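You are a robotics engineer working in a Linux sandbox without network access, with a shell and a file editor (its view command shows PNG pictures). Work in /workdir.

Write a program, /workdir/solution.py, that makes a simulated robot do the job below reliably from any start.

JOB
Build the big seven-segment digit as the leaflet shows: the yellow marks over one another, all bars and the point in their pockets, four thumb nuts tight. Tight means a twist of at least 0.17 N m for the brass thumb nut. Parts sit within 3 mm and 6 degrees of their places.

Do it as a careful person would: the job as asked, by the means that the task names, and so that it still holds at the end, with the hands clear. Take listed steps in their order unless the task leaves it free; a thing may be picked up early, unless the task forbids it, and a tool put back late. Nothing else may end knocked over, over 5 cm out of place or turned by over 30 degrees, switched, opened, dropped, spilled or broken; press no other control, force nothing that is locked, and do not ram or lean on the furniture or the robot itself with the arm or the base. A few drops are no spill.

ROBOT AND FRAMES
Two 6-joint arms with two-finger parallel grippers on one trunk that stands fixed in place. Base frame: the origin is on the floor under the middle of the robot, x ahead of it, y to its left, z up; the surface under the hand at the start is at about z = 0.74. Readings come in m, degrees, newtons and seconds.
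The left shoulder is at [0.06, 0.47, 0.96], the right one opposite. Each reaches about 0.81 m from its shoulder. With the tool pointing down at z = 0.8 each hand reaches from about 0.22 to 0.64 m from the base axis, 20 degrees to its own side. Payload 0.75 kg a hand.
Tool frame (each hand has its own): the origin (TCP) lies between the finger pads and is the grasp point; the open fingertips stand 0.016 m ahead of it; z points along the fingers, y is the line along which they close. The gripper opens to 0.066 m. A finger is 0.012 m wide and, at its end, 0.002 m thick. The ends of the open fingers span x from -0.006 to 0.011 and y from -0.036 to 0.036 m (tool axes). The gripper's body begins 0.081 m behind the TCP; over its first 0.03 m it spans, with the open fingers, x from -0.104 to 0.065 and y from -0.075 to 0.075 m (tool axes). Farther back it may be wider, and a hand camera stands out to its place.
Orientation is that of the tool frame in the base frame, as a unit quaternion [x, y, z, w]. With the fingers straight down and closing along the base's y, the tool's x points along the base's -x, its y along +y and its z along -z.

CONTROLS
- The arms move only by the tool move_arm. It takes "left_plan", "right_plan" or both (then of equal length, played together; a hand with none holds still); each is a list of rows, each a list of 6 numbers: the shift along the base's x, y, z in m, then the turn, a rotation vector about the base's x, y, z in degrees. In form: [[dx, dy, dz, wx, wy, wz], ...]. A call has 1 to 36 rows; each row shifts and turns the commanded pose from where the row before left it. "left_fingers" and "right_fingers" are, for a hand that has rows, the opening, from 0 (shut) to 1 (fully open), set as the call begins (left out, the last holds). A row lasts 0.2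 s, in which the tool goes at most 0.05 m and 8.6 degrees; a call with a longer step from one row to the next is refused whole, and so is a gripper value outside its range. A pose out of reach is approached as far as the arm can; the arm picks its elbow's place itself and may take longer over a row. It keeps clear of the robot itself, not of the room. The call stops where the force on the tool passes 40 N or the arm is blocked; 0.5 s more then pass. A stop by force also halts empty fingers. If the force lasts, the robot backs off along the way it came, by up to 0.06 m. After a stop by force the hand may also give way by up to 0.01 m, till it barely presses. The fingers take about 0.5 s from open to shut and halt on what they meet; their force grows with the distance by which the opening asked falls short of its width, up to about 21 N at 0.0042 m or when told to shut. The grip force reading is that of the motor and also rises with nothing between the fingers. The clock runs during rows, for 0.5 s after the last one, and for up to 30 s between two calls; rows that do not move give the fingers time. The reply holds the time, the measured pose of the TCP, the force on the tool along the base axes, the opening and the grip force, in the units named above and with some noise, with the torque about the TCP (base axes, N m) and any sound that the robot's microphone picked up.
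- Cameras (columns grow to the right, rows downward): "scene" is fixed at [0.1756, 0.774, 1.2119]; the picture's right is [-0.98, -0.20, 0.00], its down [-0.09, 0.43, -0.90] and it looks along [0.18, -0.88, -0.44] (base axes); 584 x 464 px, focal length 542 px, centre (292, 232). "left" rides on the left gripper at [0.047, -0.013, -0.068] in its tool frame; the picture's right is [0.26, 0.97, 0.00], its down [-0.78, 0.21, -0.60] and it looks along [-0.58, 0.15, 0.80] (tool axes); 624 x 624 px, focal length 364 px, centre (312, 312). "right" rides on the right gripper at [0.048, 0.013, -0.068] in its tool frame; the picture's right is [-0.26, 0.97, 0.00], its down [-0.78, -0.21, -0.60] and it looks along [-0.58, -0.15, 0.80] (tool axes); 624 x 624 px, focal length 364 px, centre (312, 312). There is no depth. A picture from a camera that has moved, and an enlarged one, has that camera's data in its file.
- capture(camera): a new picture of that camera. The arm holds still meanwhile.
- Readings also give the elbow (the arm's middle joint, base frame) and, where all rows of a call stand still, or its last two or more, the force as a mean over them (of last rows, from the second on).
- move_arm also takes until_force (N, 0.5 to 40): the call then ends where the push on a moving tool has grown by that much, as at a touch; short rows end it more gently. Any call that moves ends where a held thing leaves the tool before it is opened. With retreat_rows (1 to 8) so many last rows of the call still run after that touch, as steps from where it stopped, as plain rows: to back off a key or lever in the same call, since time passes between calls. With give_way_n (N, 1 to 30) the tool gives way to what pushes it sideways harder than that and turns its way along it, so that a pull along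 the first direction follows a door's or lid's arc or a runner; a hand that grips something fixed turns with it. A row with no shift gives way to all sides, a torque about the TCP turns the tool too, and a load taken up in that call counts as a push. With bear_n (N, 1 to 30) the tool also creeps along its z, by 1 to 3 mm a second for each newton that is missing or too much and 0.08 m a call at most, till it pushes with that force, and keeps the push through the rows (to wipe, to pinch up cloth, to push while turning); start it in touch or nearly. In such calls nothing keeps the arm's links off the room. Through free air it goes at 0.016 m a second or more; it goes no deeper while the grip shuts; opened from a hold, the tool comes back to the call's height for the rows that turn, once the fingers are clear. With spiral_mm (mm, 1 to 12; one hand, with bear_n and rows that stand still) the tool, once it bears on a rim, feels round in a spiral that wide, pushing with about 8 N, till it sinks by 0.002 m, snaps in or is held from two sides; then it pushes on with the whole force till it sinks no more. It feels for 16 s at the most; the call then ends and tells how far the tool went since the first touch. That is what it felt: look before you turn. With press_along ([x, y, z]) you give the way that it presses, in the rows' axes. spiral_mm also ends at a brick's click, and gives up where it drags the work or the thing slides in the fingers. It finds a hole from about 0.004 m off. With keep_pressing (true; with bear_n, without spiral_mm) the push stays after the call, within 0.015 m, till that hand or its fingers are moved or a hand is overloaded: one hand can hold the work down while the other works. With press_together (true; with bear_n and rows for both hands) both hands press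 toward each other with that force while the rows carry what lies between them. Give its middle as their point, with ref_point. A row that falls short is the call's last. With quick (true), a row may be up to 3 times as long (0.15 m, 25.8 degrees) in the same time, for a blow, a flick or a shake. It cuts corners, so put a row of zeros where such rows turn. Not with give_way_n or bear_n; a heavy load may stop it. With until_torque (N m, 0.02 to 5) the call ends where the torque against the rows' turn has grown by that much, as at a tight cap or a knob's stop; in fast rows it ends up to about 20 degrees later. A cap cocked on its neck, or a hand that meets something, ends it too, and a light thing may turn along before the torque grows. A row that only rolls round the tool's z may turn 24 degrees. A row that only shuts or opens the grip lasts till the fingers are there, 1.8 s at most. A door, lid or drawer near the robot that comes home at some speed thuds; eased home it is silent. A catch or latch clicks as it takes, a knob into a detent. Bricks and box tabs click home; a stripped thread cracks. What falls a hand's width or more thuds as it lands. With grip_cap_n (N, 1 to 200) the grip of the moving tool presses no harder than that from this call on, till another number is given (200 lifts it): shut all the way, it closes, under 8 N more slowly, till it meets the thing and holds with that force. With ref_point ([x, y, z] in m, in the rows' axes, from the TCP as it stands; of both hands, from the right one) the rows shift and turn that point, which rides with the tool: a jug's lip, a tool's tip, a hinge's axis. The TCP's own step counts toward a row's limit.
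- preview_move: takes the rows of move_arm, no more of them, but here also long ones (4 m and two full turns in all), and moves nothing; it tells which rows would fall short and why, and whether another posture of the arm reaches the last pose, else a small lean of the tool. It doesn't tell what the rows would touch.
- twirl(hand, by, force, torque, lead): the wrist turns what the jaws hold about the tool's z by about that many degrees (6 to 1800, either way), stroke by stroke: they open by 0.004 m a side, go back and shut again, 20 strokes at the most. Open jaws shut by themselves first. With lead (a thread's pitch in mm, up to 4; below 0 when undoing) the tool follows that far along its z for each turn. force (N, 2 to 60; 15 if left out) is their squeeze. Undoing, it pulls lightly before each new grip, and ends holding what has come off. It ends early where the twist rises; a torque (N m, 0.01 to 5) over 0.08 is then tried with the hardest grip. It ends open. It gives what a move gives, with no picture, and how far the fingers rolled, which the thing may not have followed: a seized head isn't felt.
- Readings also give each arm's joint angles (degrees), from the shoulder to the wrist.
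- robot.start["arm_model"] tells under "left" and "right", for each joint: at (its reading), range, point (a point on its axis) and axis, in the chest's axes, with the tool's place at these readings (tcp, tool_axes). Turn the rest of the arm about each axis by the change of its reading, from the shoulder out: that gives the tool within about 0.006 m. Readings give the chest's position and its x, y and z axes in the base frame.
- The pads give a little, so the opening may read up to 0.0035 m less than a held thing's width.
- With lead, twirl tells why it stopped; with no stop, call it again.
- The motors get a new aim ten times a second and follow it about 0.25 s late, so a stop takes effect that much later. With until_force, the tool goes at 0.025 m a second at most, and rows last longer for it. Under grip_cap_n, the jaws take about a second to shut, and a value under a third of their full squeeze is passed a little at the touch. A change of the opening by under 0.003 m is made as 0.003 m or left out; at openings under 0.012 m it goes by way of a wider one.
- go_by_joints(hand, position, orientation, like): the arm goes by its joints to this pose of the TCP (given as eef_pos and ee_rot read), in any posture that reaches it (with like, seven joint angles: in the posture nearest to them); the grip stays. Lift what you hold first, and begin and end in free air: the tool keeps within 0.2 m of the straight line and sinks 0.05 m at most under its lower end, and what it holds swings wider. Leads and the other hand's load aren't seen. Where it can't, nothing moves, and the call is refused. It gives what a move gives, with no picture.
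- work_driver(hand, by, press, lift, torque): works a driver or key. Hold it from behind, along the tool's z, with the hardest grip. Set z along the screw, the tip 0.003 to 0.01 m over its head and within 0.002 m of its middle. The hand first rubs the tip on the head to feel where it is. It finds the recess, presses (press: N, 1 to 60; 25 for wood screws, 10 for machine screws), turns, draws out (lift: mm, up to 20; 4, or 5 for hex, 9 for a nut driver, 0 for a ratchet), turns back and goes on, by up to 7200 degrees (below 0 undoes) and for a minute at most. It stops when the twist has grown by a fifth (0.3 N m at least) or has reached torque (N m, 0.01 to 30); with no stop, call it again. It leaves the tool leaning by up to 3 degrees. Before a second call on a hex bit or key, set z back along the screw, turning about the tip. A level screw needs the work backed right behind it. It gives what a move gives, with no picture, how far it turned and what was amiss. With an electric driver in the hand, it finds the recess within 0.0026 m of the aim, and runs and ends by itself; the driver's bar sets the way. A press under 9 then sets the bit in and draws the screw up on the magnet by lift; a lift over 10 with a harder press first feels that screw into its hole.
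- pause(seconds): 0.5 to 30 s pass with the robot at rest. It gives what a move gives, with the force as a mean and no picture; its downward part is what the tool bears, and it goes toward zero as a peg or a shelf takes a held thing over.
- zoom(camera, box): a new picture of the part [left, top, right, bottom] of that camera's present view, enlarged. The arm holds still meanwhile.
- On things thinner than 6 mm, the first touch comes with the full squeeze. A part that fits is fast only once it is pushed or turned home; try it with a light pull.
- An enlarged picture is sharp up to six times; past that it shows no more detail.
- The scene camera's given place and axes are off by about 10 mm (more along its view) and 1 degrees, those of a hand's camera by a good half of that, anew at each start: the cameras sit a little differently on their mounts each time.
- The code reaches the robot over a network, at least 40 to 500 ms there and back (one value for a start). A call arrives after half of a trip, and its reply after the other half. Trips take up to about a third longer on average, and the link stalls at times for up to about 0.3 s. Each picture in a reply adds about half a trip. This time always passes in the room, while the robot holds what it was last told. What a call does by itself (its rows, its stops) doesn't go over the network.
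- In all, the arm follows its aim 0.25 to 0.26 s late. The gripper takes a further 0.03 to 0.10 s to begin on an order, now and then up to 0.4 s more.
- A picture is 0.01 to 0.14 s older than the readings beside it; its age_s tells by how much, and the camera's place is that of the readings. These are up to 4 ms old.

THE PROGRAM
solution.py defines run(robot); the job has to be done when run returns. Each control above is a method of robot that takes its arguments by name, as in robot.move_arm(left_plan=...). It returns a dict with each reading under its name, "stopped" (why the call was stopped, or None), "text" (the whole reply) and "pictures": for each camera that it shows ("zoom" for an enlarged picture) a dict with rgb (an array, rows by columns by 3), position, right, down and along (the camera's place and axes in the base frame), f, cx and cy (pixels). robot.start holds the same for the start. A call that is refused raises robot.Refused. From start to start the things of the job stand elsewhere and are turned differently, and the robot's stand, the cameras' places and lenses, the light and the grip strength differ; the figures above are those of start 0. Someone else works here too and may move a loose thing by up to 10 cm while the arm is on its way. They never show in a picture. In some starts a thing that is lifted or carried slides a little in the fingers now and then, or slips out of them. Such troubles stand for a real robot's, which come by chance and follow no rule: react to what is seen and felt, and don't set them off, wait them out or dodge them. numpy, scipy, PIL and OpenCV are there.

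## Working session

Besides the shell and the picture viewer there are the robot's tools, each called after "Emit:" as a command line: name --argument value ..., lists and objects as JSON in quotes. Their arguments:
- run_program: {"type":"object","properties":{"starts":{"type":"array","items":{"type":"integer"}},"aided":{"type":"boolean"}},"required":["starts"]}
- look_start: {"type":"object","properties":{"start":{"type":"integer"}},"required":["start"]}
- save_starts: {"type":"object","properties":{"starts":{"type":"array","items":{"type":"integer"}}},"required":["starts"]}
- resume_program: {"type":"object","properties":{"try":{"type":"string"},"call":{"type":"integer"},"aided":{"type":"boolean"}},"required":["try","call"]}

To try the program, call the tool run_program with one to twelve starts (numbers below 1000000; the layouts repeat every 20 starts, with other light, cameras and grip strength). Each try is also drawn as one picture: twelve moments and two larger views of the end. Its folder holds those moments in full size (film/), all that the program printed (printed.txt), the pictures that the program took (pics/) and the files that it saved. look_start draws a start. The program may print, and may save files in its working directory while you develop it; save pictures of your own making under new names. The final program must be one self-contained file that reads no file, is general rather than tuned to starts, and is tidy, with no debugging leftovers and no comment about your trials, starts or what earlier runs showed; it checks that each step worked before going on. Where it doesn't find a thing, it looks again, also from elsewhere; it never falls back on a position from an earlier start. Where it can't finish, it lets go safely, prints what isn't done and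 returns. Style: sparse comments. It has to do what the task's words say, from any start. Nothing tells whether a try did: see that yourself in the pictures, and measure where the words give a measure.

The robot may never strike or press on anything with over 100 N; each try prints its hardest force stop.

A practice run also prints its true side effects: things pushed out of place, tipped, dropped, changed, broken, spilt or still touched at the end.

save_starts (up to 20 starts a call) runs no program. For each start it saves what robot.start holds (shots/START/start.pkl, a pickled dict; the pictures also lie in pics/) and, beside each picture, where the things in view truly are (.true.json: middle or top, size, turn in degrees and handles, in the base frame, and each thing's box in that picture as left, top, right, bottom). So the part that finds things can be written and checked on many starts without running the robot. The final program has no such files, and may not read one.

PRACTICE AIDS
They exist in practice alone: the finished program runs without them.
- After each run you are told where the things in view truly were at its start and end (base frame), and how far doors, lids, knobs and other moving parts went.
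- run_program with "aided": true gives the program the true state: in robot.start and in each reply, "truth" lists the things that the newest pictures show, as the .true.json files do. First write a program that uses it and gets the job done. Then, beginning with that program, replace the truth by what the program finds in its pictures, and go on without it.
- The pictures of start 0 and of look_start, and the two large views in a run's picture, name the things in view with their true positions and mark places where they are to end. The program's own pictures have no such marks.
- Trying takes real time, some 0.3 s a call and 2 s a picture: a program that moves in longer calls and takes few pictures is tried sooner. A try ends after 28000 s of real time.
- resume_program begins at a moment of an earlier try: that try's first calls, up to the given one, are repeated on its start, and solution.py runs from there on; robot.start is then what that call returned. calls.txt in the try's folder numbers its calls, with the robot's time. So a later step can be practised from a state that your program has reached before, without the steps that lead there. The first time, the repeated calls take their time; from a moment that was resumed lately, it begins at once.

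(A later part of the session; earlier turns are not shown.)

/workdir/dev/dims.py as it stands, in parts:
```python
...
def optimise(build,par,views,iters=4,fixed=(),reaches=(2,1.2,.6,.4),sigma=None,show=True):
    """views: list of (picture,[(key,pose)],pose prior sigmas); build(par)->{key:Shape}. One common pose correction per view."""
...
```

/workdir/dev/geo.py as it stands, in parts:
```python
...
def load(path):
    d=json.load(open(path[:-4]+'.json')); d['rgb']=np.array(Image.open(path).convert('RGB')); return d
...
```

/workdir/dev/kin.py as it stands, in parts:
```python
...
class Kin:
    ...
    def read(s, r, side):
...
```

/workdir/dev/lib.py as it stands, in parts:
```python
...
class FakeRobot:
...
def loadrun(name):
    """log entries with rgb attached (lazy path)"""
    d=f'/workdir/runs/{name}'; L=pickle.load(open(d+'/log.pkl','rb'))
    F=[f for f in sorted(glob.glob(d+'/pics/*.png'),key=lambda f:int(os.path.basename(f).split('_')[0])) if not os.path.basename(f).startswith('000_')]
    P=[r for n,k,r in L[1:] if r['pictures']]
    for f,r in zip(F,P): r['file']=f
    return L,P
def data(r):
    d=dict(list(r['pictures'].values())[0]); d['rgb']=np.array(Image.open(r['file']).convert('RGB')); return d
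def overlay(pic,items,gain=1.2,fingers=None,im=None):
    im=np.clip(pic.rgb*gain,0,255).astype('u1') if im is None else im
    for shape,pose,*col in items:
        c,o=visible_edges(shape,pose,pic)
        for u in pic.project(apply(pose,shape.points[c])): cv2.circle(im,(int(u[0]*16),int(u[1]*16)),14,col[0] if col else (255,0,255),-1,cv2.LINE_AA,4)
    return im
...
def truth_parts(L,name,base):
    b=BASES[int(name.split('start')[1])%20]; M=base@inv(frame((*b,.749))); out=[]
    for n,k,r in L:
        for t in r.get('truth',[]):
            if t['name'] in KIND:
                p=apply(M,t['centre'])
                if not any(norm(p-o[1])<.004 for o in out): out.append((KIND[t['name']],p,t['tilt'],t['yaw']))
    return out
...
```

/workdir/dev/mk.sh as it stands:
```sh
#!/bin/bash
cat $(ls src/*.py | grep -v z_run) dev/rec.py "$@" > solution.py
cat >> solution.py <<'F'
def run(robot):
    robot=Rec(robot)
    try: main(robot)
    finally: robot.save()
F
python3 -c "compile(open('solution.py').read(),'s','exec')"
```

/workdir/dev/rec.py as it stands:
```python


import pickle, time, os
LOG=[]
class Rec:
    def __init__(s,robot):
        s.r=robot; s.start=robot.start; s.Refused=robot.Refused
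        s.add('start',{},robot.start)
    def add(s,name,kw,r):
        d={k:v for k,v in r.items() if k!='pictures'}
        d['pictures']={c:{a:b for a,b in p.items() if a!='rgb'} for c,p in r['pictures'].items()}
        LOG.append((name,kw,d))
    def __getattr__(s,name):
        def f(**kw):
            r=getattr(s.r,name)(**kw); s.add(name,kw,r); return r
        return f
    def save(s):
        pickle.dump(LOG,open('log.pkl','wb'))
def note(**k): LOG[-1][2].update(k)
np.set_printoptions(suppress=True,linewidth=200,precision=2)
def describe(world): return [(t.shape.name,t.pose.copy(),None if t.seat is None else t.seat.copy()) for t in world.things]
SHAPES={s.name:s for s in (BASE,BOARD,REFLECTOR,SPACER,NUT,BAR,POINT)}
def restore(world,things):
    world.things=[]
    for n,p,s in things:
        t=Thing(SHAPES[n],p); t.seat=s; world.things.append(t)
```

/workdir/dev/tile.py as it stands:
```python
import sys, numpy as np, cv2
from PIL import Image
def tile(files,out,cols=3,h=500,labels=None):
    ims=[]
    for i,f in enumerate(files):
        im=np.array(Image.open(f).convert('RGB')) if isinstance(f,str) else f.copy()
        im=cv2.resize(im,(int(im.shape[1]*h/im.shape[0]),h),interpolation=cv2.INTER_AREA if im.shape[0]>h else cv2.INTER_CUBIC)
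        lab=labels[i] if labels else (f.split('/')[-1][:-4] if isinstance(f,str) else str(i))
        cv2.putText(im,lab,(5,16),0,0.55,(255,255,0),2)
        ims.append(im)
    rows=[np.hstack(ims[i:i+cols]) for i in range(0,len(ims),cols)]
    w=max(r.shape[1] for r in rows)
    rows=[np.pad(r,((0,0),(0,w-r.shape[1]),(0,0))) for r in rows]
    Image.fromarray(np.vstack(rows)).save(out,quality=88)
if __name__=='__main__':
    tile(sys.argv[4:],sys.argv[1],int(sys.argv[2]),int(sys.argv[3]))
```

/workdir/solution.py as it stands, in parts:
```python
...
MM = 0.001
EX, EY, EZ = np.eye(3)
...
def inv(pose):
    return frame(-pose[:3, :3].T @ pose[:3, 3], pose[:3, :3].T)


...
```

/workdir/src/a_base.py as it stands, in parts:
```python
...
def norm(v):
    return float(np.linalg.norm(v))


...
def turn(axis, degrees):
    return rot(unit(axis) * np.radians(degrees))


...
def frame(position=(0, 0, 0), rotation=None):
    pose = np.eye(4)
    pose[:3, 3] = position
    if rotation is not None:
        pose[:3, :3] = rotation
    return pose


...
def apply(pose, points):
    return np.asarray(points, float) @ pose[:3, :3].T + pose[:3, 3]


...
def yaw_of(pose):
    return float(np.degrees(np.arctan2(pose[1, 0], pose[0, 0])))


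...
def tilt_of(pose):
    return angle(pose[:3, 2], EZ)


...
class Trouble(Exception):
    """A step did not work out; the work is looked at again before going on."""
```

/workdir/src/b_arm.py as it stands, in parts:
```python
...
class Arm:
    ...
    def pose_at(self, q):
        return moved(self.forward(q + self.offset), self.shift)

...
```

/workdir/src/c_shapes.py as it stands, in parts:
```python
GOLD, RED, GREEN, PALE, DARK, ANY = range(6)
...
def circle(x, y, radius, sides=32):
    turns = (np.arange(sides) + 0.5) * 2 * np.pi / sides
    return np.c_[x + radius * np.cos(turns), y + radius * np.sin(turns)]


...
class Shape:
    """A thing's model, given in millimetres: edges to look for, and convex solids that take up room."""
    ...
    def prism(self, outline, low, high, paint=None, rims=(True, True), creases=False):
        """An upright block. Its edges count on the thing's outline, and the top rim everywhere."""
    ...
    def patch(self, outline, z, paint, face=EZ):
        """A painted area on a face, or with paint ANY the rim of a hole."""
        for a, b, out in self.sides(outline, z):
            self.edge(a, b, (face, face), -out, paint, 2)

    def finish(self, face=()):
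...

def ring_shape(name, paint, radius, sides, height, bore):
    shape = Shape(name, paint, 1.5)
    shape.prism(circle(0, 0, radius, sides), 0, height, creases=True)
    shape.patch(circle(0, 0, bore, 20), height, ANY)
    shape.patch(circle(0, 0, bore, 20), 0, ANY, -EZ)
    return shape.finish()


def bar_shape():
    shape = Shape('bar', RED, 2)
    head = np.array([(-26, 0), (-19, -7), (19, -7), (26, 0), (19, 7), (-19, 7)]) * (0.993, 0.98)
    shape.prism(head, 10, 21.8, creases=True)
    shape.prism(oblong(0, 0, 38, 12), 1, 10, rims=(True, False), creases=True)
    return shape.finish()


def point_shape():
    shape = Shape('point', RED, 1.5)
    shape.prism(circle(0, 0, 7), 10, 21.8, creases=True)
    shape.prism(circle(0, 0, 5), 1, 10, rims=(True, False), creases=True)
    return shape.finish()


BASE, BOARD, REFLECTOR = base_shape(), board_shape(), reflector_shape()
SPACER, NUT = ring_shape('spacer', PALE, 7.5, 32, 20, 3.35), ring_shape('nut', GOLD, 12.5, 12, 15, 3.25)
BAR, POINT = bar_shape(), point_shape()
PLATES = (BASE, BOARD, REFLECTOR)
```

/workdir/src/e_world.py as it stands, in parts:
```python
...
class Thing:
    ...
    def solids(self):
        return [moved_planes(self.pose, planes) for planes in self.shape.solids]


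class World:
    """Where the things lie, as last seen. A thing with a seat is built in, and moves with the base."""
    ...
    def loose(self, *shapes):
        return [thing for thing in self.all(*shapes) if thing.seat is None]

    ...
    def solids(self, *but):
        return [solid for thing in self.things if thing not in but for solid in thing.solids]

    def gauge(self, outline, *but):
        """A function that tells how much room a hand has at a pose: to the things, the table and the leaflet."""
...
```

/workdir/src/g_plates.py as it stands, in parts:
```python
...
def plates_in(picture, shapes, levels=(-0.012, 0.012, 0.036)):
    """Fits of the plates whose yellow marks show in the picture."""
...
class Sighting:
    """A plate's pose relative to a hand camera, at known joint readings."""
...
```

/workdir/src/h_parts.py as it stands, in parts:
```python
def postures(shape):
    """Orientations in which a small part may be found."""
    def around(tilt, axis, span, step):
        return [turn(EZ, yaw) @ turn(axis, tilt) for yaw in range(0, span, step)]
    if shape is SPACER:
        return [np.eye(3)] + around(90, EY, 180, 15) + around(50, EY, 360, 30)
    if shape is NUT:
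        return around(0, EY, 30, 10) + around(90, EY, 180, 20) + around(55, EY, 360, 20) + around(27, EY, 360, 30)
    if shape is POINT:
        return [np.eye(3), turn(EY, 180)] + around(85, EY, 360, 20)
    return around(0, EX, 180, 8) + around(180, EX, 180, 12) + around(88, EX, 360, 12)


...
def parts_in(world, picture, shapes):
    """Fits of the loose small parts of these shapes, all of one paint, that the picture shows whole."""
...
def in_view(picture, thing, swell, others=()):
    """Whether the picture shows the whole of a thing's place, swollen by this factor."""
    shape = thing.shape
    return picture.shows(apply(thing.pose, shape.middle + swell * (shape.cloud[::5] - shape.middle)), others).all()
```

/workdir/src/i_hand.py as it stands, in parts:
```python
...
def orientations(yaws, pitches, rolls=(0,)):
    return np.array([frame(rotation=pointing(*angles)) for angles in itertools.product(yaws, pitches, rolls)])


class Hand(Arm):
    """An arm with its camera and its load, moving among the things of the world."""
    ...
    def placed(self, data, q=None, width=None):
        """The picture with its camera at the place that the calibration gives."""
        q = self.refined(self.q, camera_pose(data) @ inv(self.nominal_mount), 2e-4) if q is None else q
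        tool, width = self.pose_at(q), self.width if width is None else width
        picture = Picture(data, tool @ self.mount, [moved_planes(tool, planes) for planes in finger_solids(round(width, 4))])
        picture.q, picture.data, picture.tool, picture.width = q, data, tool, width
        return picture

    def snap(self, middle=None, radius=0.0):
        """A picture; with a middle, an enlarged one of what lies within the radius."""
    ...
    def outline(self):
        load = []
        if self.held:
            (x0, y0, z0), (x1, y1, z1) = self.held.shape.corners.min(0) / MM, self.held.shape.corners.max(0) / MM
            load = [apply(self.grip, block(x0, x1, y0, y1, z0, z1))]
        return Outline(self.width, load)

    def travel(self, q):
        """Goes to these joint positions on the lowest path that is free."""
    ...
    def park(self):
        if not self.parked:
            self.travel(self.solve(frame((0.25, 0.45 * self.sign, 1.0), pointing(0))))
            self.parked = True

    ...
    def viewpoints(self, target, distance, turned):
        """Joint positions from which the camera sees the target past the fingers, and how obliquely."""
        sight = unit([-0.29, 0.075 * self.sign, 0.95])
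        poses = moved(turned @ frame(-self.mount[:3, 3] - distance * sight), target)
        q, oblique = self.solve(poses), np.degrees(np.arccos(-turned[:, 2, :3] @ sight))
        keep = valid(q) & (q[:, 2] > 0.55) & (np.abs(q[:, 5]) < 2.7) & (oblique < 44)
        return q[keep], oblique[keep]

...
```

```bash
cd /workdir && cat > src/k_sight.py <<'E'


GROUPS = ((SPACER,), (NUT,), (BAR, POINT))
LOOKOUTS = [(-0.08, 0.32), (0.08, 0.32), (0, 0.41)]


def levelled(pose, z):
    return frame(np.r_[pose[:2, 3], z], turn(EZ, yaw_of(pose)))


class Workplace:
    """Both hands and what they know of the work."""

    def __init__(self, robot):
        self.robot, self.world = robot, World()
        self.hands = [Hand(robot, side, self.world) for side in ('left', 'right')]

    def use(self, hand):
        for other in self.hands:
            if other is not hand:
                other.park()
        return hand

    def nearest_hands(self, point):
        return sorted(self.hands, key=lambda hand: norm(hand.shoulder - point))

    def first_views(self):
        for hand in self.hands:
            yield hand.placed(hand.lens)
        for x, y in itertools.product((0.42, 0.3, 0.52), (0, 0.12, -0.12, 0.25, -0.25)):
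            hand = self.use(self.nearest_hands(np.array([x, y + MM, TRAY]))[0])
            q, oblique = hand.viewpoints(np.array([x, y, TRAY]), 0.37, orientations(range(-60, 61, 20), range(-20, 11, 10)))
            if len(q):
                hand.travel(q[np.argmax(oblique)])
                yield hand.snap()

    def find_base(self):
        for picture in self.first_views():
            fit = plates_in(picture, (BASE,), (-0.036, -0.012, 0.012, 0.036, 0.06)).get(BASE)
            if fit:
                self.world.things.append(Thing(BASE, levelled(fit.pose, TRAY)))
                self.world.things[0].seat = np.eye(4)
                return
        raise Trouble('the base is nowhere to be seen')

    def varied_views(self, hand):
        """Joint positions that show the plates, each as unlike those before as can be."""
        room, turned = self.world.gauge(hand.outline()), orientations(range(-180, 180, 30), (-30, 0, 30), (-25, 0, 25))
        targets = apply(self.world.base, [(0, 0, 0.01), (0, 0.12 * hand.sign, 0.01)])
        views = np.array([q for target in targets for q in hand.viewpoints(target, 0.25, turned)[0]
                          if hand.pose_at(q)[2, 3] > 0.885 and room(hand.pose_at(q)) > 0.028])
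        scaled = views * (1, 2, 1.5, 1.5, 1.5, 0.6)
        chosen = [np.argmin(np.abs(views[:, 3:] - (0, 1.2, 0)).sum(1))]
        while len(chosen) < 16:
            chosen.append(np.argmax(np.min([np.linalg.norm(scaled - scaled[k], axis=1) for k in chosen], axis=0)))
        return views[chosen]

    def calibrate(self, hand):
        """Learns how the arm and its camera differ from their readings, from pictures of the plates."""
        views, pictures, sightings = self.varied_views(self.use(hand)), [], []
        second = hand is not self.hands[0]
        plates = {thing.shape: thing.pose for thing in self.world.all(*PLATES) if second}
        for batch in (views[:8], views[8:12], views[12:]):
            for q in sorted(batch, key=lambda q: q[5]):
                hand.travel(q)
                pictures.append(hand.snap())
                for shape, fit in plates_in(pictures[-1], PLATES).items():
                    sightings.append(Sighting(pictures[-1], fit))
                    plates.setdefault(shape, fit.pose)
            if BASE not in plates or len({id(sighting.q) for sighting in sightings}) < 6:
                continue
            misfit = calibrate(hand, sightings, plates, second, False)
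            for reaches in (COARSE[1:], FINE):
                views_now = [hand.placed(picture.data, picture.q, picture.width) for picture in pictures]
                fits = [(picture, Fit(shape, [picture], pose, (5, 5, 5, 1.5, 1.5, 1.5), reaches))
                        for picture in views_now for shape, pose in plates.items()]
                refined = [Sighting(picture, fit) for picture, fit in fits if fit.support > 0.6 and fit.matches > 70]
                misfit = calibrate(hand, refined, plates, second, True) if len(refined) > 7 else [99]
            print('calibration', hand.side, len(misfit), np.median(misfit).round(1), np.max(misfit).round(1))  #dbg
            if np.median(misfit) < 3:
                self.world.things = [Thing(shape, pose) for shape, pose in plates.items()] + self.world.loose(SPACER, NUT, BAR, POINT)
                self.world.all(BASE)[0].seat = np.eye(4)
                return
        raise Trouble('the ' + hand.side + ' camera could not be calibrated')

    def observe(self, picture, groups=GROUPS):
        """Brings the list of loose small parts up to date with a picture."""
        world = self.world
        carried = [hand.held for hand in self.hands]
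        for shapes in groups:
            found = [Thing(fit.shape, fit.pose) for fit in parts_in(world, picture, shapes)]
            for old in world.loose(*shapes):
                replaced = any(norm(new.middle - old.middle) < 0.012 for new in found)
                if old not in carried and (replaced or in_view(picture, old, 1.6, world.solids(old))):
                    world.things.remove(old)
            world.things += found

    def look(self, target, distance, radius=None, hands=None, unlike=None):
        for hand in hands or self.nearest_hands(target):
            picture = self.use(hand).look(target, distance, radius, unlike)
            if picture:
                return picture
        return None

    def survey(self, hand):
        for x, y in LOOKOUTS:
            picture = self.look(apply(self.world.base, (x, y * hand.sign, 0)), 0.29, hands=[hand])
            if picture:
                self.observe(picture)

    def prepare(self):
        self.find_base()
        for hand in self.hands:
            self.calibrate(hand)
            self.survey(hand)
E
cat >> dev/rec.py <<'E'
HANDKEYS='offset mount nominal_mount shift q command droop width parked grip'.split()
def checkpoint(job,name):
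    st=dict(things=describe(job.world),call=len(LOG)-1+BASECALL[0],hands=[{k:getattr(h,k) for k in HANDKEYS}|dict(lens={k:v for k,v in h.lens.items() if k!='rgb'},held=h.held and job.world.things.index(h.held)) for h in job.hands])
    pickle.dump(st,open(f'{name}.ck','wb')); print('checkpoint',name,'call',st['call'])
BASECALL=[0]
def resumed(cls,robot,file):
    st=pickle.load(open(file,'rb')); BASECALL[0]=st['call']
    class R: pass
    old=robot.start; s=dict(old); s['pictures']={sd:h['lens']|dict(rgb=np.zeros((624,624,3),'u1')) for sd,h in zip(('left','right'),st['hands'])}
    s.setdefault('chest position',[0,0,.96])
    for sd in ('left','right'):
        for k,v in (('_joint angles',[0,0,0,90,0,90,0]),('_eef_pos',[.3,0,1]),('_ee_rot',[0,1,0,0]),('_gripper_width',.066),('_force',[0,0,0]),('_torque',[0,0,0])): s.setdefault(sd+k,v)
    robot.start=s; job=cls(robot); restore(job.world,st['things'])
    for h,d in zip(job.hands,st['hands']):
        for k in HANDKEYS: setattr(h,k,d[k])
        h.held=None if d['held'] is None else job.world.things[d['held']]
    pickle.dump(st,open('resumed.ck','wb'))
    return job
E
cat > dev/x9.py <<'E'
def main(robot):
    job=Workplace(robot); t0=time.time()
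    job.prepare(); print(time.time()-t0)
    checkpoint(job,'prepared')
    for t in job.world.things: print(t.shape.name,(apply(inv(job.world.base),t.middle)*1000).round(),round(tilt_of(t.pose)),end='; ')
    for t in job.world.loose(NUT,SPACER):
        if t.shape is NUT or tilt_of(t.pose)>10:
            p=job.look(t.middle,.15,.035); note(tag='exam',target=t.middle)
            if p: p=job.look(t.middle,.15,.035,unlike=p.eye); note(tag='exam',target=t.middle)
E
dev/mk.sh dev/x9.py
```

```text
(no output)
```

Emit:
run_program --starts '[0,2,3,7,10,11]' --aided true

```text
start 0: the program ran to its end; ended at 216 s after 69 calls; force stops 0; side effects: none; picture: runs/013_start0/film.png
truly, at the start (base frame, m): green lamp board middle [0.385, 0.075, 0.765], turned -90.0 degrees; black reflector middle [0.385, -0.235, 0.759], turned -90.0 degrees; red decimal point middle [0.452, -0.435, 0.76], turned 37.0 degrees; red segment bar middle [0.295, -0.345, 0.76], turned -90.0 degrees; red segment bar middle [0.295, -0.42, 0.76], turned -90.0 degrees; red segment bar middle [0.347, -0.345, 0.76], turned -90.0 degrees; red segment bar middle [0.347, -0.42, 0.76], turned -90.0 degrees; red segment bar middle [0.399, -0.345, 0.76], turned -90.0 degrees; red segment bar middle [0.399, -0.42, 0.76], turned -90.0 degrees; red segment bar middle [0.451, -0.345, 0.76], turned -90.0 degrees; white spacer middle [0.385, 0.21, 0.759], turned -107.0 degrees; white spacer middle [0.445, 0.201, 0.759], turned 56.0 degrees; white spacer middle [0.338, 0.251, 0.759], turned -104.0 degrees; white spacer middle [0.269, 0.297, 0.759], turned -108.0 degrees; brass thumb nut middle [0.293, 0.231, 0.756], turned 104.0 degrees; brass thumb nut middle [0.31, 0.321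, 0.747], turned -73.0 degrees
truly, at the end (base frame, m): green lamp board middle [0.385, 0.075, 0.765], turned -90.0 degrees; black reflector middle [0.385, -0.235, 0.759], turned -90.0 degrees; red decimal point middle [0.452, -0.435, 0.76], turned 37.0 degrees; red segment bar middle [0.295, -0.345, 0.76], turned -90.0 degrees; red segment bar middle [0.295, -0.42, 0.76], turned -90.0 degrees; red segment bar middle [0.347, -0.345, 0.76], turned -90.0 degrees; red segment bar middle [0.347, -0.42, 0.76], turned -90.0 degrees; red segment bar middle [0.399, -0.345, 0.76], turned -90.0 degrees; red segment bar middle [0.399, -0.42, 0.76], turned -90.0 degrees; red segment bar middle [0.451, -0.345, 0.76], turned -90.0 degrees; white spacer middle [0.385, 0.21, 0.759], turned -107.0 degrees; white spacer middle [0.338, 0.251, 0.759], turned -104.0 degrees; white spacer middle [0.269, 0.297, 0.759], turned -108.0 degrees; brass thumb nut middle [0.293, 0.231, 0.756], turned 104.0 degrees; brass thumb nut middle [0.31, 0.321, 0.747], turned -73.0 degrees; brass thumb nut middle [0.397, 0.296, 0.756], turned 141.0 degrees
calibration left 21 1.1 2.9
calibration right 20 1.3 3.4
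134.486558675766
checkpoint prepared call 52
reflector [   0. -155.   11.] 0; base [ 0.  0. 35.] 0; lamp board [ -0. 156.  16.] 0; spacer [-116.  377.   10.] 0; nut [-92. 312.   7.] 2; spacer [-48. 332.  10.] 0; nut [-76. 402.  -2.] 2; nut [ 83. 331.   7.] 2; nut [ 12. 377.   8.] 0; bar [ -91. -264.   10.] 1; bar [ -91. -340.   10.] 1; bar [  66. -265.   10.] 1; bar [  14. -264.   10.] 1; bar [  14. -339.   10.] 1; bar [ -39. -339.   10.] 1; point [  67. -354.   10.] 1; bar [ -39. -264.   10.] 1;

start 2: the program ran to its end; ended at 231 s after 68 calls; force stops 0; side effects: none; picture: runs/013_start2/film.png
truly, at the start (base frame, m): green lamp board middle [0.385, 0.075, 0.765], turned -90.0 degrees; black reflector middle [0.385, -0.235, 0.759], turned -90.0 degrees; red decimal point middle [0.478, -0.373, 0.76], turned 87.0 degrees; red segment bar middle [0.295, -0.345, 0.76], turned -90.0 degrees; red segment bar middle [0.295, -0.42, 0.76], turned -90.0 degrees; red segment bar middle [0.347, -0.345, 0.76], turned -90.0 degrees; red segment bar middle [0.347, -0.42, 0.76], turned -90.0 degrees; red segment bar middle [0.399, -0.345, 0.76], turned -90.0 degrees; red segment bar middle [0.482, -0.431, 0.76], turned -140.0 degrees; red segment bar middle [0.451, -0.345, 0.76], turned -90.0 degrees; white spacer middle [0.341, 0.25, 0.759], turned 137.0 degrees; white spacer middle [0.374, 0.169, 0.759], turned 19.0 degrees; white spacer middle [0.342, 0.203, 0.759], turned -98.0 degrees; white spacer middle [0.476, 0.318, 0.747], turned -177.0 degrees; brass thumb nut middle [0.281, 0.242, 0.756], turned -95.0 degrees; brass thumb nut middle [0.354, 0.308, 0.752], turned 155.0 degrees
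truly, at the end (base frame, m): green lamp board middle [0.385, 0.075, 0.765], turned -90.0 degrees; black reflector middle [0.385, -0.235, 0.759], turned -90.0 degrees; red decimal point middle [0.478, -0.373, 0.76], turned 87.0 degrees; red segment bar middle [0.295, -0.345, 0.76], turned -90.0 degrees; red segment bar middle [0.295, -0.42, 0.76], turned -90.0 degrees; red segment bar middle [0.347, -0.345, 0.76], turned -90.0 degrees; red segment bar middle [0.347, -0.42, 0.76], turned -90.0 degrees; red segment bar middle [0.399, -0.345, 0.76], turned -90.0 degrees; red segment bar middle [0.482, -0.431, 0.76], turned -140.0 degrees; red segment bar middle [0.451, -0.345, 0.76], turned -90.0 degrees; white spacer middle [0.341, 0.25, 0.759], turned 137.0 degrees; white spacer middle [0.374, 0.169, 0.759], turned 19.0 degrees; white spacer middle [0.342, 0.203, 0.759], turned -98.0 degrees; white spacer middle [0.476, 0.318, 0.747], turned -177.0 degrees; brass thumb nut middle [0.281, 0.242, 0.756], turned -95.0 degrees; brass thumb nut middle [0.354, 0.308, 0.752], turned 155.0 degrees
calibration left 20 1.4 2.5
calibration right 21 1.1 3.7
148.3553614616394
checkpoint prepared call 51
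base [-0.  0. 35.] 0; lamp board [ -0. 156.  16.] 0; reflector [  -0. -155.   11.] 0; spacer [-35. 152.  20.] 2; spacer [-12. 249.  10.] 1; spacer [ 90. 397.  -1.] 88; spacer [-45. 330.  10.] 1; spacer [-44. 283.  10.] 1; nut [-32. 388.   5.] 8; nut [ 83. 329.   7.] 2; nut [ 33. 364.   7.] 1; bar [  97. -351.   10.] 1; point [  93. -293.   10.] 0; bar [  66. -264.   10.] 1; bar [ -91. -339.   10.] 1; bar [ -91. -264.   10.] 1; bar [  14. -264.   10.] 1; bar [ -39. -264.   10.] 1; bar [ -39. -339.   10.] 1;

start 3: the program ran to its end; ended at 221 s after 69 calls; force stops 0; side effects: none; picture: runs/013_start3/film.png
truly, at the start (base frame, m): green lamp board middle [0.485, 0.125, 0.765], turned -90.0 degrees; black reflector middle [0.485, -0.185, 0.759], turned -90.0 degrees; red decimal point middle [0.573, -0.393, 0.76], turned 62.0 degrees; red segment bar middle [0.395, -0.295, 0.76], turned -90.0 degrees; red segment bar middle [0.398, -0.383, 0.76], turned -54.0 degrees; red segment bar middle [0.447, -0.295, 0.76], turned -90.0 degrees; red segment bar middle [0.442, -0.384, 0.76], turned -87.0 degrees; red segment bar middle [0.499, -0.295, 0.76], turned -90.0 degrees; red segment bar middle [0.499, -0.37, 0.76], turned -90.0 degrees; red segment bar middle [0.567, -0.3, 0.76], turned -74.0 degrees; white spacer middle [0.491, 0.252, 0.759], turned -47.0 degrees; white spacer middle [0.447, 0.278, 0.759], turned 3.0 degrees; white spacer middle [0.403, 0.337, 0.759], turned -86.0 degrees; white spacer middle [0.572, 0.28, 0.759], turned -56.0 degrees; brass thumb nut middle [0.449, 0.342, 0.756], turned 27.0 degrees; brass thumb nut middle [0.549, 0.358, 0.751], turned 147.0 degrees
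truly, at the end (base frame, m): green lamp board middle [0.485, 0.125, 0.765], turned -90.0 degrees; black reflector middle [0.485, -0.185, 0.759], turned -90.0 degrees; red decimal point middle [0.573, -0.393, 0.76], turned 62.0 degrees; red segment bar middle [0.395, -0.295, 0.76], turned -90.0 degrees; red segment bar middle [0.398, -0.383, 0.76], turned -54.0 degrees; red segment bar middle [0.447, -0.295, 0.76], turned -90.0 degrees; red segment bar middle [0.442, -0.384, 0.76], turned -87.0 degrees; red segment bar middle [0.499, -0.295, 0.76], turned -90.0 degrees; red segment bar middle [0.499, -0.37, 0.76], turned -90.0 degrees; red segment bar middle [0.567, -0.3, 0.76], turned -74.0 degrees; white spacer middle [0.491, 0.252, 0.759], turned -47.0 degrees; white spacer middle [0.447, 0.278, 0.759], turned 3.0 degrees; white spacer middle [0.403, 0.337, 0.759], turned -86.0 degrees; brass thumb nut middle [0.449, 0.342, 0.756], turned 27.0 degrees; brass thumb nut middle [0.549, 0.358, 0.751], turned 147.0 degrees; brass thumb nut middle [0.404, 0.239, 0.756], turned -157.0 degrees
calibration left 20 1.3 3.3
calibration right 20 1.0 3.0
137.29635167121887
checkpoint prepared call 51
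lamp board [ -0. 156.  16.] 0; base [-0.  0. 35.] 0; reflector [   0. -155.   10.] 0; nut [-124.  286.    8.] 3; nut [-82. 269.   8.] 2; spacer [ 87. 310.  10.] 1; spacer [-82. 368.  10.] 1; spacer [  5. 282.  10.] 1; spacer [-39. 308.  10.] 1; nut [-37. 372.   8.] 2; nut [ 63. 389.  -2.] 2; bar [ -87. -353.   10.] 1; bar [  82. -270.   10.] 1; point [  88. -363.   10.] 1; bar [ -91. -263.   10.] 0; bar [  14. -263.   10.] 0; bar [ -38. -263.   10.] 2; bar [ -43. -353.   10.] 1; bar [  14. -339.   10.] 1;

start 7: the program ran to its end; ended at 211 s after 74 calls; force stops 0; side effects: none; picture: runs/013_start7/film.png
truly, at the start (base frame, m): green lamp board middle [0.435, 0.125, 0.765], turned -90.0 degrees; black reflector middle [0.435, -0.185, 0.759], turned -90.0 degrees; red decimal point middle [0.51, -0.349, 0.76], turned -52.0 degrees; red segment bar middle [0.345, -0.295, 0.76], turned -90.0 degrees; red segment bar middle [0.35, -0.352, 0.76], turned -179.0 degrees; red segment bar middle [0.397, -0.295, 0.76], turned -90.0 degrees; red segment bar middle [0.397, -0.37, 0.76], turned -90.0 degrees; red segment bar middle [0.449, -0.295, 0.76], turned -90.0 degrees; red segment bar middle [0.449, -0.37, 0.76], turned -90.0 degrees; red segment bar middle [0.501, -0.295, 0.76], turned -90.0 degrees; white spacer middle [0.354, 0.371, 0.75], turned 94.0 degrees; white spacer middle [0.425, 0.37, 0.747], turned 2.0 degrees; white spacer middle [0.385, 0.295, 0.759], turned -102.0 degrees; white spacer middle [0.516, 0.261, 0.759], turned -82.0 degrees; brass thumb nut middle [0.389, 0.216, 0.756], turned 5.0 degrees; brass thumb nut middle [0.502, 0.358, 0.751], turned 146.0 degrees
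truly, at the end (base frame, m): green lamp board middle [0.435, 0.125, 0.765], turned -90.0 degrees; black reflector middle [0.435, -0.185, 0.759], turned -90.0 degrees; red decimal point middle [0.51, -0.349, 0.76], turned -52.0 degrees; red segment bar middle [0.345, -0.295, 0.76], turned -90.0 degrees; red segment bar middle [0.35, -0.352, 0.76], turned -179.0 degrees; red segment bar middle [0.397, -0.295, 0.76], turned -90.0 degrees; red segment bar middle [0.397, -0.37, 0.76], turned -90.0 degrees; red segment bar middle [0.449, -0.295, 0.76], turned -90.0 degrees; red segment bar middle [0.449, -0.37, 0.76], turned -90.0 degrees; red segment bar middle [0.501, -0.295, 0.76], turned -90.0 degrees; white spacer middle [0.354, 0.371, 0.75], turned 94.0 degrees; white spacer middle [0.425, 0.37, 0.747], turned 2.0 degrees; white spacer middle [0.385, 0.295, 0.759], turned -102.0 degrees; white spacer middle [0.516, 0.261, 0.759], turned -82.0 degrees; brass thumb nut middle [0.389, 0.216, 0.756], turned 5.0 degrees; brass thumb nut middle [0.502, 0.358, 0.751], turned 146.0 degrees
calibration left 20 1.3 2.5
calibration right 19 1.3 3.7
133.3128752708435
checkpoint prepared call 53
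base [ 0.  0. 35.] 0; reflector [   0. -155.   11.] 0; lamp board [ -0. 156.  16.] 0; nut [-98. 265.   8.] 1; spacer [ 81. 291.  10.] 0; nut [ 81. 247.   7.] 2; spacer [ -9. 400.  -1.] 88; spacer [-81. 401.   1.] 0; spacer [-50. 325.  10.] 0; nut [ 68. 389.   1.] 9; nut [-46. 246.   8.] 2; bar [ -86. -322.   10.] 2; bar [  66. -263.   10.] 0; bar [ -91. -263.   10.] 1; bar [  14. -263.   10.] 1; bar [  14. -339.   10.] 1; bar [ -39. -338.   10.] 1; bar [ -39. -263.   10.] 1; point [  75. -317.   10.] 1;

start 10: the program ran to its end; ended at 237 s after 73 calls; force stops 0; side effects: none; picture: runs/013_start10/film.png
truly, at the start (base frame, m): green lamp board middle [0.51, 0.083, 0.765], turned -84.0 degrees; black reflector middle [0.535, -0.235, 0.759], turned -90.0 degrees; red decimal point middle [0.634, -0.411, 0.76], turned 12.0 degrees; red segment bar middle [0.445, -0.345, 0.76], turned -90.0 degrees; red segment bar middle [0.445, -0.42, 0.76], turned -90.0 degrees; red segment bar middle [0.497, -0.345, 0.76], turned -90.0 degrees; red segment bar middle [0.497, -0.42, 0.76], turned -90.0 degrees; red segment bar middle [0.549, -0.345, 0.76], turned -90.0 degrees; red segment bar middle [0.549, -0.42, 0.76], turned -90.0 degrees; red segment bar middle [0.628, -0.358, 0.76], turned 18.0 degrees; white spacer middle [0.528, 0.264, 0.759], turned 93.0 degrees; white spacer middle [0.518, 0.215, 0.759], turned -173.0 degrees; white spacer middle [0.598, 0.208, 0.759], turned -32.0 degrees; white spacer middle [0.42, 0.188, 0.759], turned 147.0 degrees; brass thumb nut middle [0.43, 0.298, 0.756], turned -16.0 degrees; brass thumb nut middle [0.594, 0.308, 0.751], turned -4.0 degrees
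truly, at the end (base frame, m): green lamp board middle [0.51, 0.083, 0.765], turned -84.0 degrees; black reflector middle [0.535, -0.235, 0.759], turned -90.0 degrees; red decimal point middle [0.634, -0.411, 0.76], turned 12.0 degrees; red segment bar middle [0.445, -0.345, 0.76], turned -90.0 degrees; red segment bar middle [0.445, -0.42, 0.76], turned -90.0 degrees; red segment bar middle [0.497, -0.345, 0.76], turned -90.0 degrees; red segment bar middle [0.497, -0.42, 0.76], turned -90.0 degrees; red segment bar middle [0.549, -0.345, 0.76], turned -90.0 degrees; red segment bar middle [0.549, -0.42, 0.76], turned -90.0 degrees; red segment bar middle [0.628, -0.358, 0.76], turned 18.0 degrees; white spacer middle [0.528, 0.264, 0.759], turned 93.0 degrees; white spacer middle [0.518, 0.215, 0.759], turned -173.0 degrees; white spacer middle [0.598, 0.208, 0.759], turned -32.0 degrees; white spacer middle [0.432, 0.258, 0.759], turned 148.0 degrees; brass thumb nut middle [0.43, 0.298, 0.756], turned -16.0 degrees; brass thumb nut middle [0.594, 0.308, 0.751], turned -4.0 degrees
calibration left 19 1.7 3.9
calibration right 21 1.1 6.7
140.78899359703064
checkpoint prepared call 52
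lamp board [-25. 164.  16.] 0; reflector [   0. -155.   10.] 0; base [ 0. -0. 35.] 0; spacer [ 64. 286.  10.] 1; spacer [-117.  265.   13.] 33; spacer [ -5. 343.  10.] 1; spacer [-16. 293.  10.] 1; nut [ 11. 392.   1.] 10; nut [ 61. 386.   5.] 55; nut [-104.  376.   10.] 11; nut [ 86. 328.   7.] 2; bar [ -90. -340.   10.] 1; bar [  93. -278.   10.] 0; point [  99. -331.   10.] 2; bar [  14. -339.   10.] 1; bar [ -90. -263.   10.] 1; bar [  14. -263.   10.] 1; bar [ -38. -263.   10.] 1; bar [ -38. -339.   10.] 1;

start 11: the program ran to its end; ended at 206 s after 64 calls; force stops 0; side effects: none; picture: runs/013_start11/film.png
truly, at the start (base frame, m): green lamp board middle [0.435, 0.175, 0.765], turned -90.0 degrees; black reflector middle [0.435, -0.135, 0.759], turned -90.0 degrees; red decimal point middle [0.485, -0.241, 0.76], turned 119.0 degrees; red segment bar middle [0.345, -0.245, 0.76], turned -90.0 degrees; red segment bar middle [0.345, -0.32, 0.76], turned -90.0 degrees; red segment bar middle [0.397, -0.245, 0.76], turned -90.0 degrees; red segment bar middle [0.39, -0.335, 0.76], turned 1.0 degrees; red segment bar middle [0.449, -0.245, 0.76], turned -90.0 degrees; red segment bar middle [0.449, -0.32, 0.76], turned -90.0 degrees; red segment bar middle [0.534, -0.254, 0.76], turned -145.0 degrees; white spacer middle [0.498, 0.396, 0.759], turned 91.0 degrees; white spacer middle [0.459, 0.415, 0.75], turned 26.0 degrees; white spacer middle [0.393, 0.409, 0.75], turned -162.0 degrees; white spacer middle [0.519, 0.282, 0.759], turned 90.0 degrees; brass thumb nut middle [0.342, 0.408, 0.751], turned -59.0 degrees; brass thumb nut middle [0.4, 0.291, 0.756], turned -7.0 degrees
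truly, at the end (base frame, m): green lamp board middle [0.435, 0.175, 0.765], turned -90.0 degrees; black reflector middle [0.435, -0.135, 0.759], turned -90.0 degrees; red decimal point middle [0.485, -0.241, 0.76], turned 119.0 degrees; red segment bar middle [0.345, -0.245, 0.76], turned -90.0 degrees; red segment bar middle [0.345, -0.32, 0.76], turned -90.0 degrees; red segment bar middle [0.397, -0.245, 0.76], turned -90.0 degrees; red segment bar middle [0.39, -0.335, 0.76], turned 1.0 degrees; red segment bar middle [0.449, -0.245, 0.76], turned -90.0 degrees; red segment bar middle [0.449, -0.32, 0.76], turned -90.0 degrees; red segment bar middle [0.534, -0.254, 0.76], turned -145.0 degrees; white spacer middle [0.498, 0.396, 0.759], turned 91.0 degrees; white spacer middle [0.459, 0.415, 0.75], turned 26.0 degrees; white spacer middle [0.393, 0.409, 0.75], turned -162.0 degrees; white spacer middle [0.519, 0.282, 0.759], turned 90.0 degrees; brass thumb nut middle [0.342, 0.408, 0.751], turned -59.0 degrees; brass thumb nut middle [0.4, 0.291, 0.756], turned -7.0 degrees
calibration left 20 1.9 4.2
calibration right 21 1.5 4.7
134.84869241714478
checkpoint prepared call 51
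lamp board [ -0. 156.  16.] 0; base [-0. -0. 35.] 0; reflector [   0. -155.   11.] 0; nut [-93. 293.   8.] 1; spacer [ 85. 261.  10.] 0; nut [ 85. 330.   7.] 2; spacer [ 64. 374.  10.] 0; spacer [-42. 387.   1.] 0; spacer [ 25. 393.   1.] 1; nut [-93. 389.   3.] 28; bar [  99. -274.   10.] 0; point [  50. -260.   10.] 1; bar [ -91. -339.   10.] 0; bar [ -39. -264.   10.] 1; bar [ -91. -264.   10.] 0; bar [  14. -264.   10.] 1; bar [  14. -339.   10.] 1; bar [ -46. -355.   10.] 1;
```

```bash
cd /workdir
cat >> dev/lib.py <<'E'
def ckload(name,ck='prepared'):
    L,P=loadrun(name); rb=FakeRobot(L[0][2]); job=resumed(Workplace,rb,f'/workdir/runs/{name}/{ck}.ck')
    return job,L,P
def picj(job,r):
    h=job.hands[r['side']=='right']; h.q=r['q']; return h.placed(data(r),None,r['width'])
E
cd dev; cat > v10.py <<'E'
from lib import *
ims=[];lab=[]
for s in (2,3,7,10,11):
    n=f'013_start{s}'; job,L,P=ckload(n); TP=truth_parts(L,n,job.world.base)
    for r in P:
        if r.get('tag')=='exam' and apply(inv(job.world.base),r['target'])[1]>.37:
            p=picj(job,r); t=min(TP,key=lambda t:norm(t[1]-r['target'])); ims.append(p.rgb.astype('u1')[112:512,112:512]); lab.append(f'{s} {t[2] if norm(t[1]-r["target"])<.01 else "?"}')
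tile(ims,'../view/a.jpg',6,260,lab)
E
python3 v10.py
```

```text
(no output)
```

View /workdir/view/a.jpg

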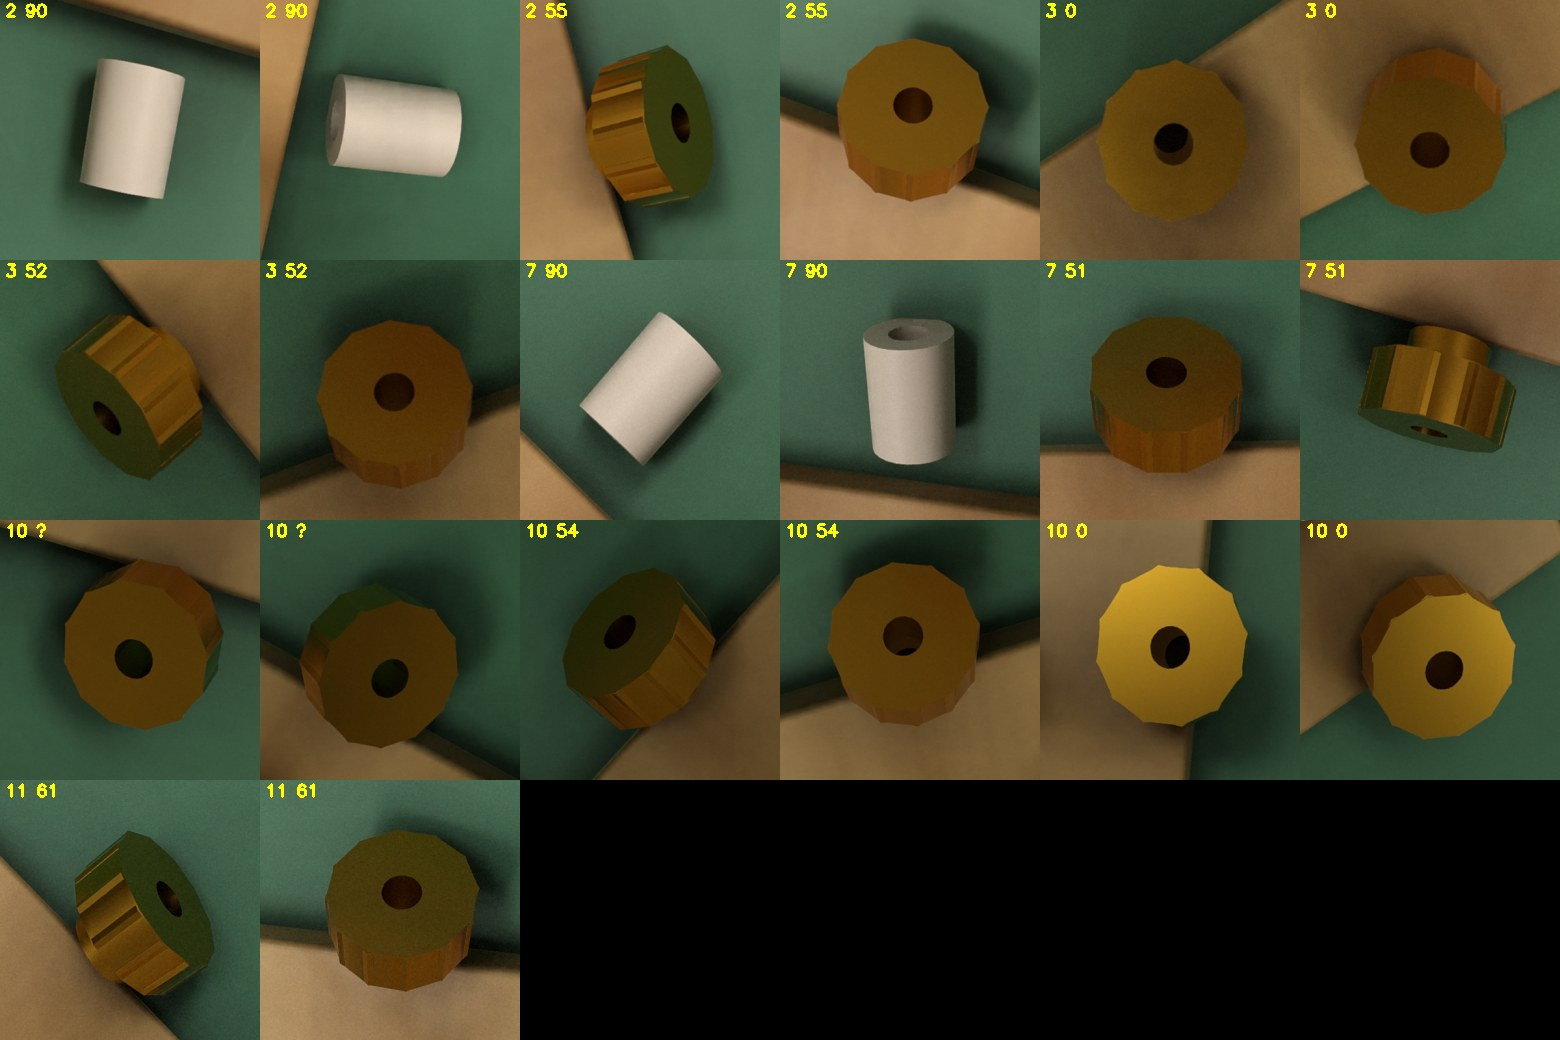

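```bash
cd /workdir && python3 - <<'E'
s=open('src/c_shapes.py').read()
a=s.index('def ring_shape'); b=s.index('def bar_shape')
s=s[:a]+'''def spacer_shape():
    shape = Shape('spacer', PALE, 1.5)
    shape.prism(circle(0, 0, 7.5), 0, 20, creases=True)
    shape.patch(circle(0, 0, 3.35, 20), 20, ANY)
    shape.patch(circle(0, 0, 3.35, 20), 0, ANY, -EZ)
    return shape.finish()


def nut_shape():
    shape = Shape('nut', GOLD, 1.5)
    shape.prism(circle(0, 0, 12.4, 12), 5, 15, creases=True)
    shape.prism(circle(0, 0, 6.5, 20), 0, 5, rims=(True, False))
    shape.patch(circle(0, 0, 3.25, 28), 15, ANY)
    shape.patch(circle(0, 0, 3.25, 28), 0, ANY, -EZ)
    return shape.finish()


'''+s[b:]
s=s.replace("SPACER, NUT = ring_shape('spacer', PALE, 7.5, 32, 20, 3.35), ring_shape('nut', GOLD, 12.5, 12, 15, 3.25)\nBAR, POINT = bar_shape(), point_shape()","SPACER, NUT, BAR, POINT = spacer_shape(), nut_shape(), bar_shape(), point_shape()")
open('src/c_shapes.py','w').write(s)
s=open('src/h_parts.py').read()
s=s.replace("return around(0, EY, 30, 10) + around(90, EY, 180, 20) + around(55, EY, 360, 20) + around(27, EY, 360, 30)","return [rotation for tilt in (0, 180) for rotation in around(tilt, EY, 30, 10)] + [\n            rotation for tilt in (27, 42, 56, 88) for rotation in around(tilt, EY, 360, 24)]")
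open('src/h_parts.py','w').write(s)
E
cd dev; cat > v11.py <<'E'
from lib import *
ims=[];lab=[];t0=time.time()
for s in (0,2,3,7,10,11):
    n=f'013_start{s}'; job,L,P=ckload(n); W=job.world; TP=truth_parts(L,n,W.base); X=[r for r in P if r.get('tag')=='exam']; o=[]
    for r in X:
        p=picj(job,r); t=min(TP,key=lambda t:norm(t[1]-r['target'])); ok=norm(t[1]-r["target"])<.01
        F=[f for g in GROUPS[:2] for f in parts_in(W,p,g) if norm(apply(f.pose,f.shape.middle)-r['target'])<.015]
        o.append((f'{t[2]}' if ok else '?')+':'+','.join(f'{tilt_of(f.pose):.0f}/{f.support:.2f}/{norm(apply(f.pose,f.shape.middle)-t[1])*1000*ok:.1f}' for f in F))
        if not F or F[0].support<.8 or (ok and abs(tilt_of(F[0].pose)-t[2])>6): ims.append(overlay(p,[(f.shape,f.pose) for f in F])[112:512,112:512]); lab.append(f'{s} '+o[-1])
    print(s,*o)
print(time.time()-t0); tile(ims[:18],'../view/a.jpg',6,260,lab)
E
python3 v11.py
```

```text
0 0:1/0.96/1.3 0:1/0.97/1.4 0:0/1.00/1.5 0:1/0.82/1.0 ?:1/0.98/0.0 ?:0/0.97/0.0 ?:1/0.95/0.0 ?:1/0.86/0.0
2 90:91/1.00/1.6 90:90/0.89/1.9 55:55/0.84/1.3 55:54/0.84/1.2 ?:1/0.98/0.0 ?:0/0.97/0.0 ?:1/0.99/0.0 ?:0/0.93/0.0
3 ?:1/0.93/0.0 ?:1/0.98/0.0 0:1/0.98/1.4 0:1/0.92/1.3 0:1/0.97/1.2 0:0/0.89/1.4 52:52/0.84/1.3 52:51/0.90/1.1
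7 ?:2/1.00/0.0 ?:1/0.92/0.0 ?:0/1.00/0.0 ?:0/0.89/0.0 90:89/0.98/1.2 90:90/0.83/1.0 51:49/0.87/0.5 51:53/0.63/0.8 0:1/0.94/1.4 0:1/0.92/1.4
10 0:1/0.88/0.7 0: ?:23/0.72/0.0 ?:28/0.76/0.0 54:53/0.86/2.1 54:45/0.68/2.8 0:4/0.99/2.6 0:2/0.80/1.8 ?:4/0.96/0.0 ?:3/0.70/0.0
11 0:5/0.99/2.7 0:2/0.89/1.6 ?:5/0.89/0.0 ?:2/0.75/0.0 61:60/0.66/2.0 61:59/0.91/2.1
13.025558471679688
```

View /workdir/view/a.jpg

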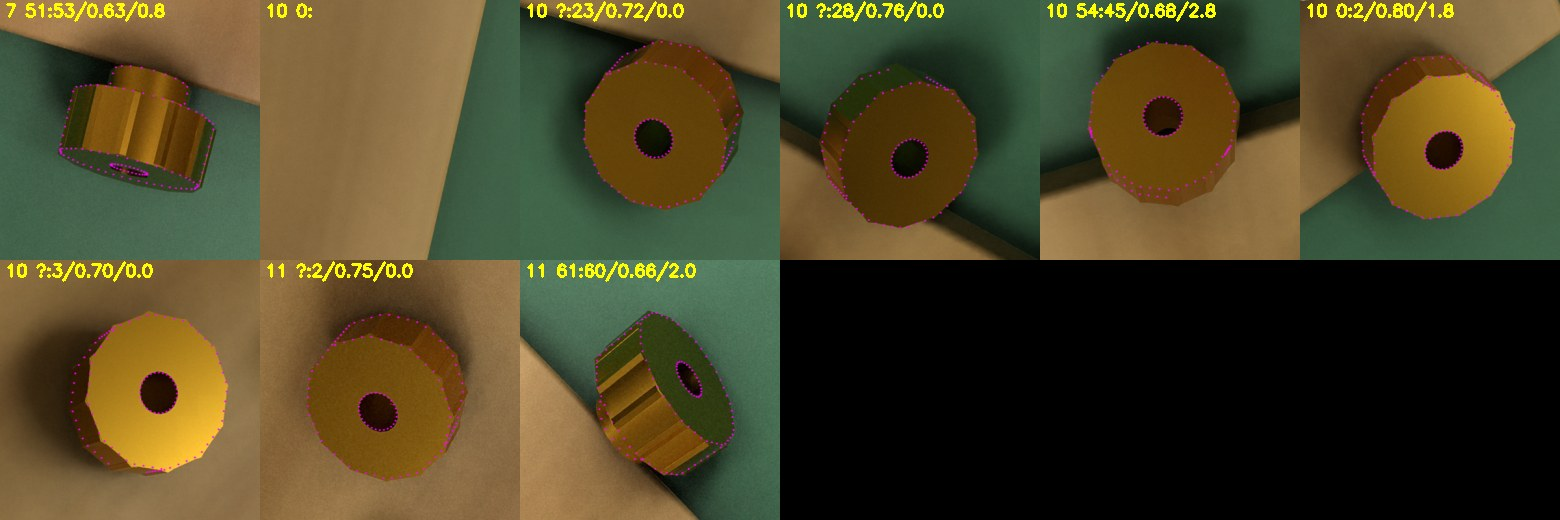

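```bash
cd /workdir/dev; cat > v12.py <<'E'
from dims import *
def build(p):
    s=Shape('nut',GOLD,1.5)
    s.prism(circle(0,0,p['r'],12),p['h0'],p['h'],creases=True); s.prism(circle(0,0,p['c'],20),0,5,rims=(True,False)); s.patch(circle(0,0,p['b'],28),p['h'],ANY)
    return {'nut':s.finish()}
ims=[]
for s in (0,2,3,7,10,11):
    n=f'013_start{s}'; job,L,P=ckload(n); W=job.world; X=[r for r in P if r.get('tag')=='exam']; V=[]
    for r in X:
        p=picj(job,r)
        for f in parts_in(W,p,(NUT,)):
            if tilt_of(f.pose)<8: V.append((p,[('nut',levelled(f.pose,f.pose[2,3]))],(3,3,.5,.2,.2,10)))
    print(s,len(V),end=' '); par,V=optimise(build,dict(r=12.4,h0=5.1,h=15,c=6.5,b=3.25),V,reaches=(1.5,1,.6,.4,.3),fixed=('h','c'))
    if s>=10: ims+=[overlay(v[0],[(build(par)['nut'],v[1][0][1])],1.6)[112:512,112:512] for v in V]
tile(ims,'../view/a.jpg',4,400)
E
python3 v12.py
```

```text
0 8 res [0.25 0.54] r=12.50(0.02) h0=5.19(0.08) b=3.32(0.01)
2 4 res [0.25 0.56] r=12.50(0.03) h0=5.03(0.10) b=3.29(0.01)
3 6 res [0.3  0.66] r=12.52(0.02) h0=5.06(0.08) b=3.28(0.01)
7 6 res [0.29 0.59] r=12.54(0.02) h0=5.17(0.07) b=3.31(0.01)
10 4 res [0.28 0.63] r=12.63(0.03) h0=5.15(0.12) b=3.33(0.01)
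11 4 res [0.27 0.57] r=12.62(0.03) h0=5.06(0.10) b=3.34(0.01)
```

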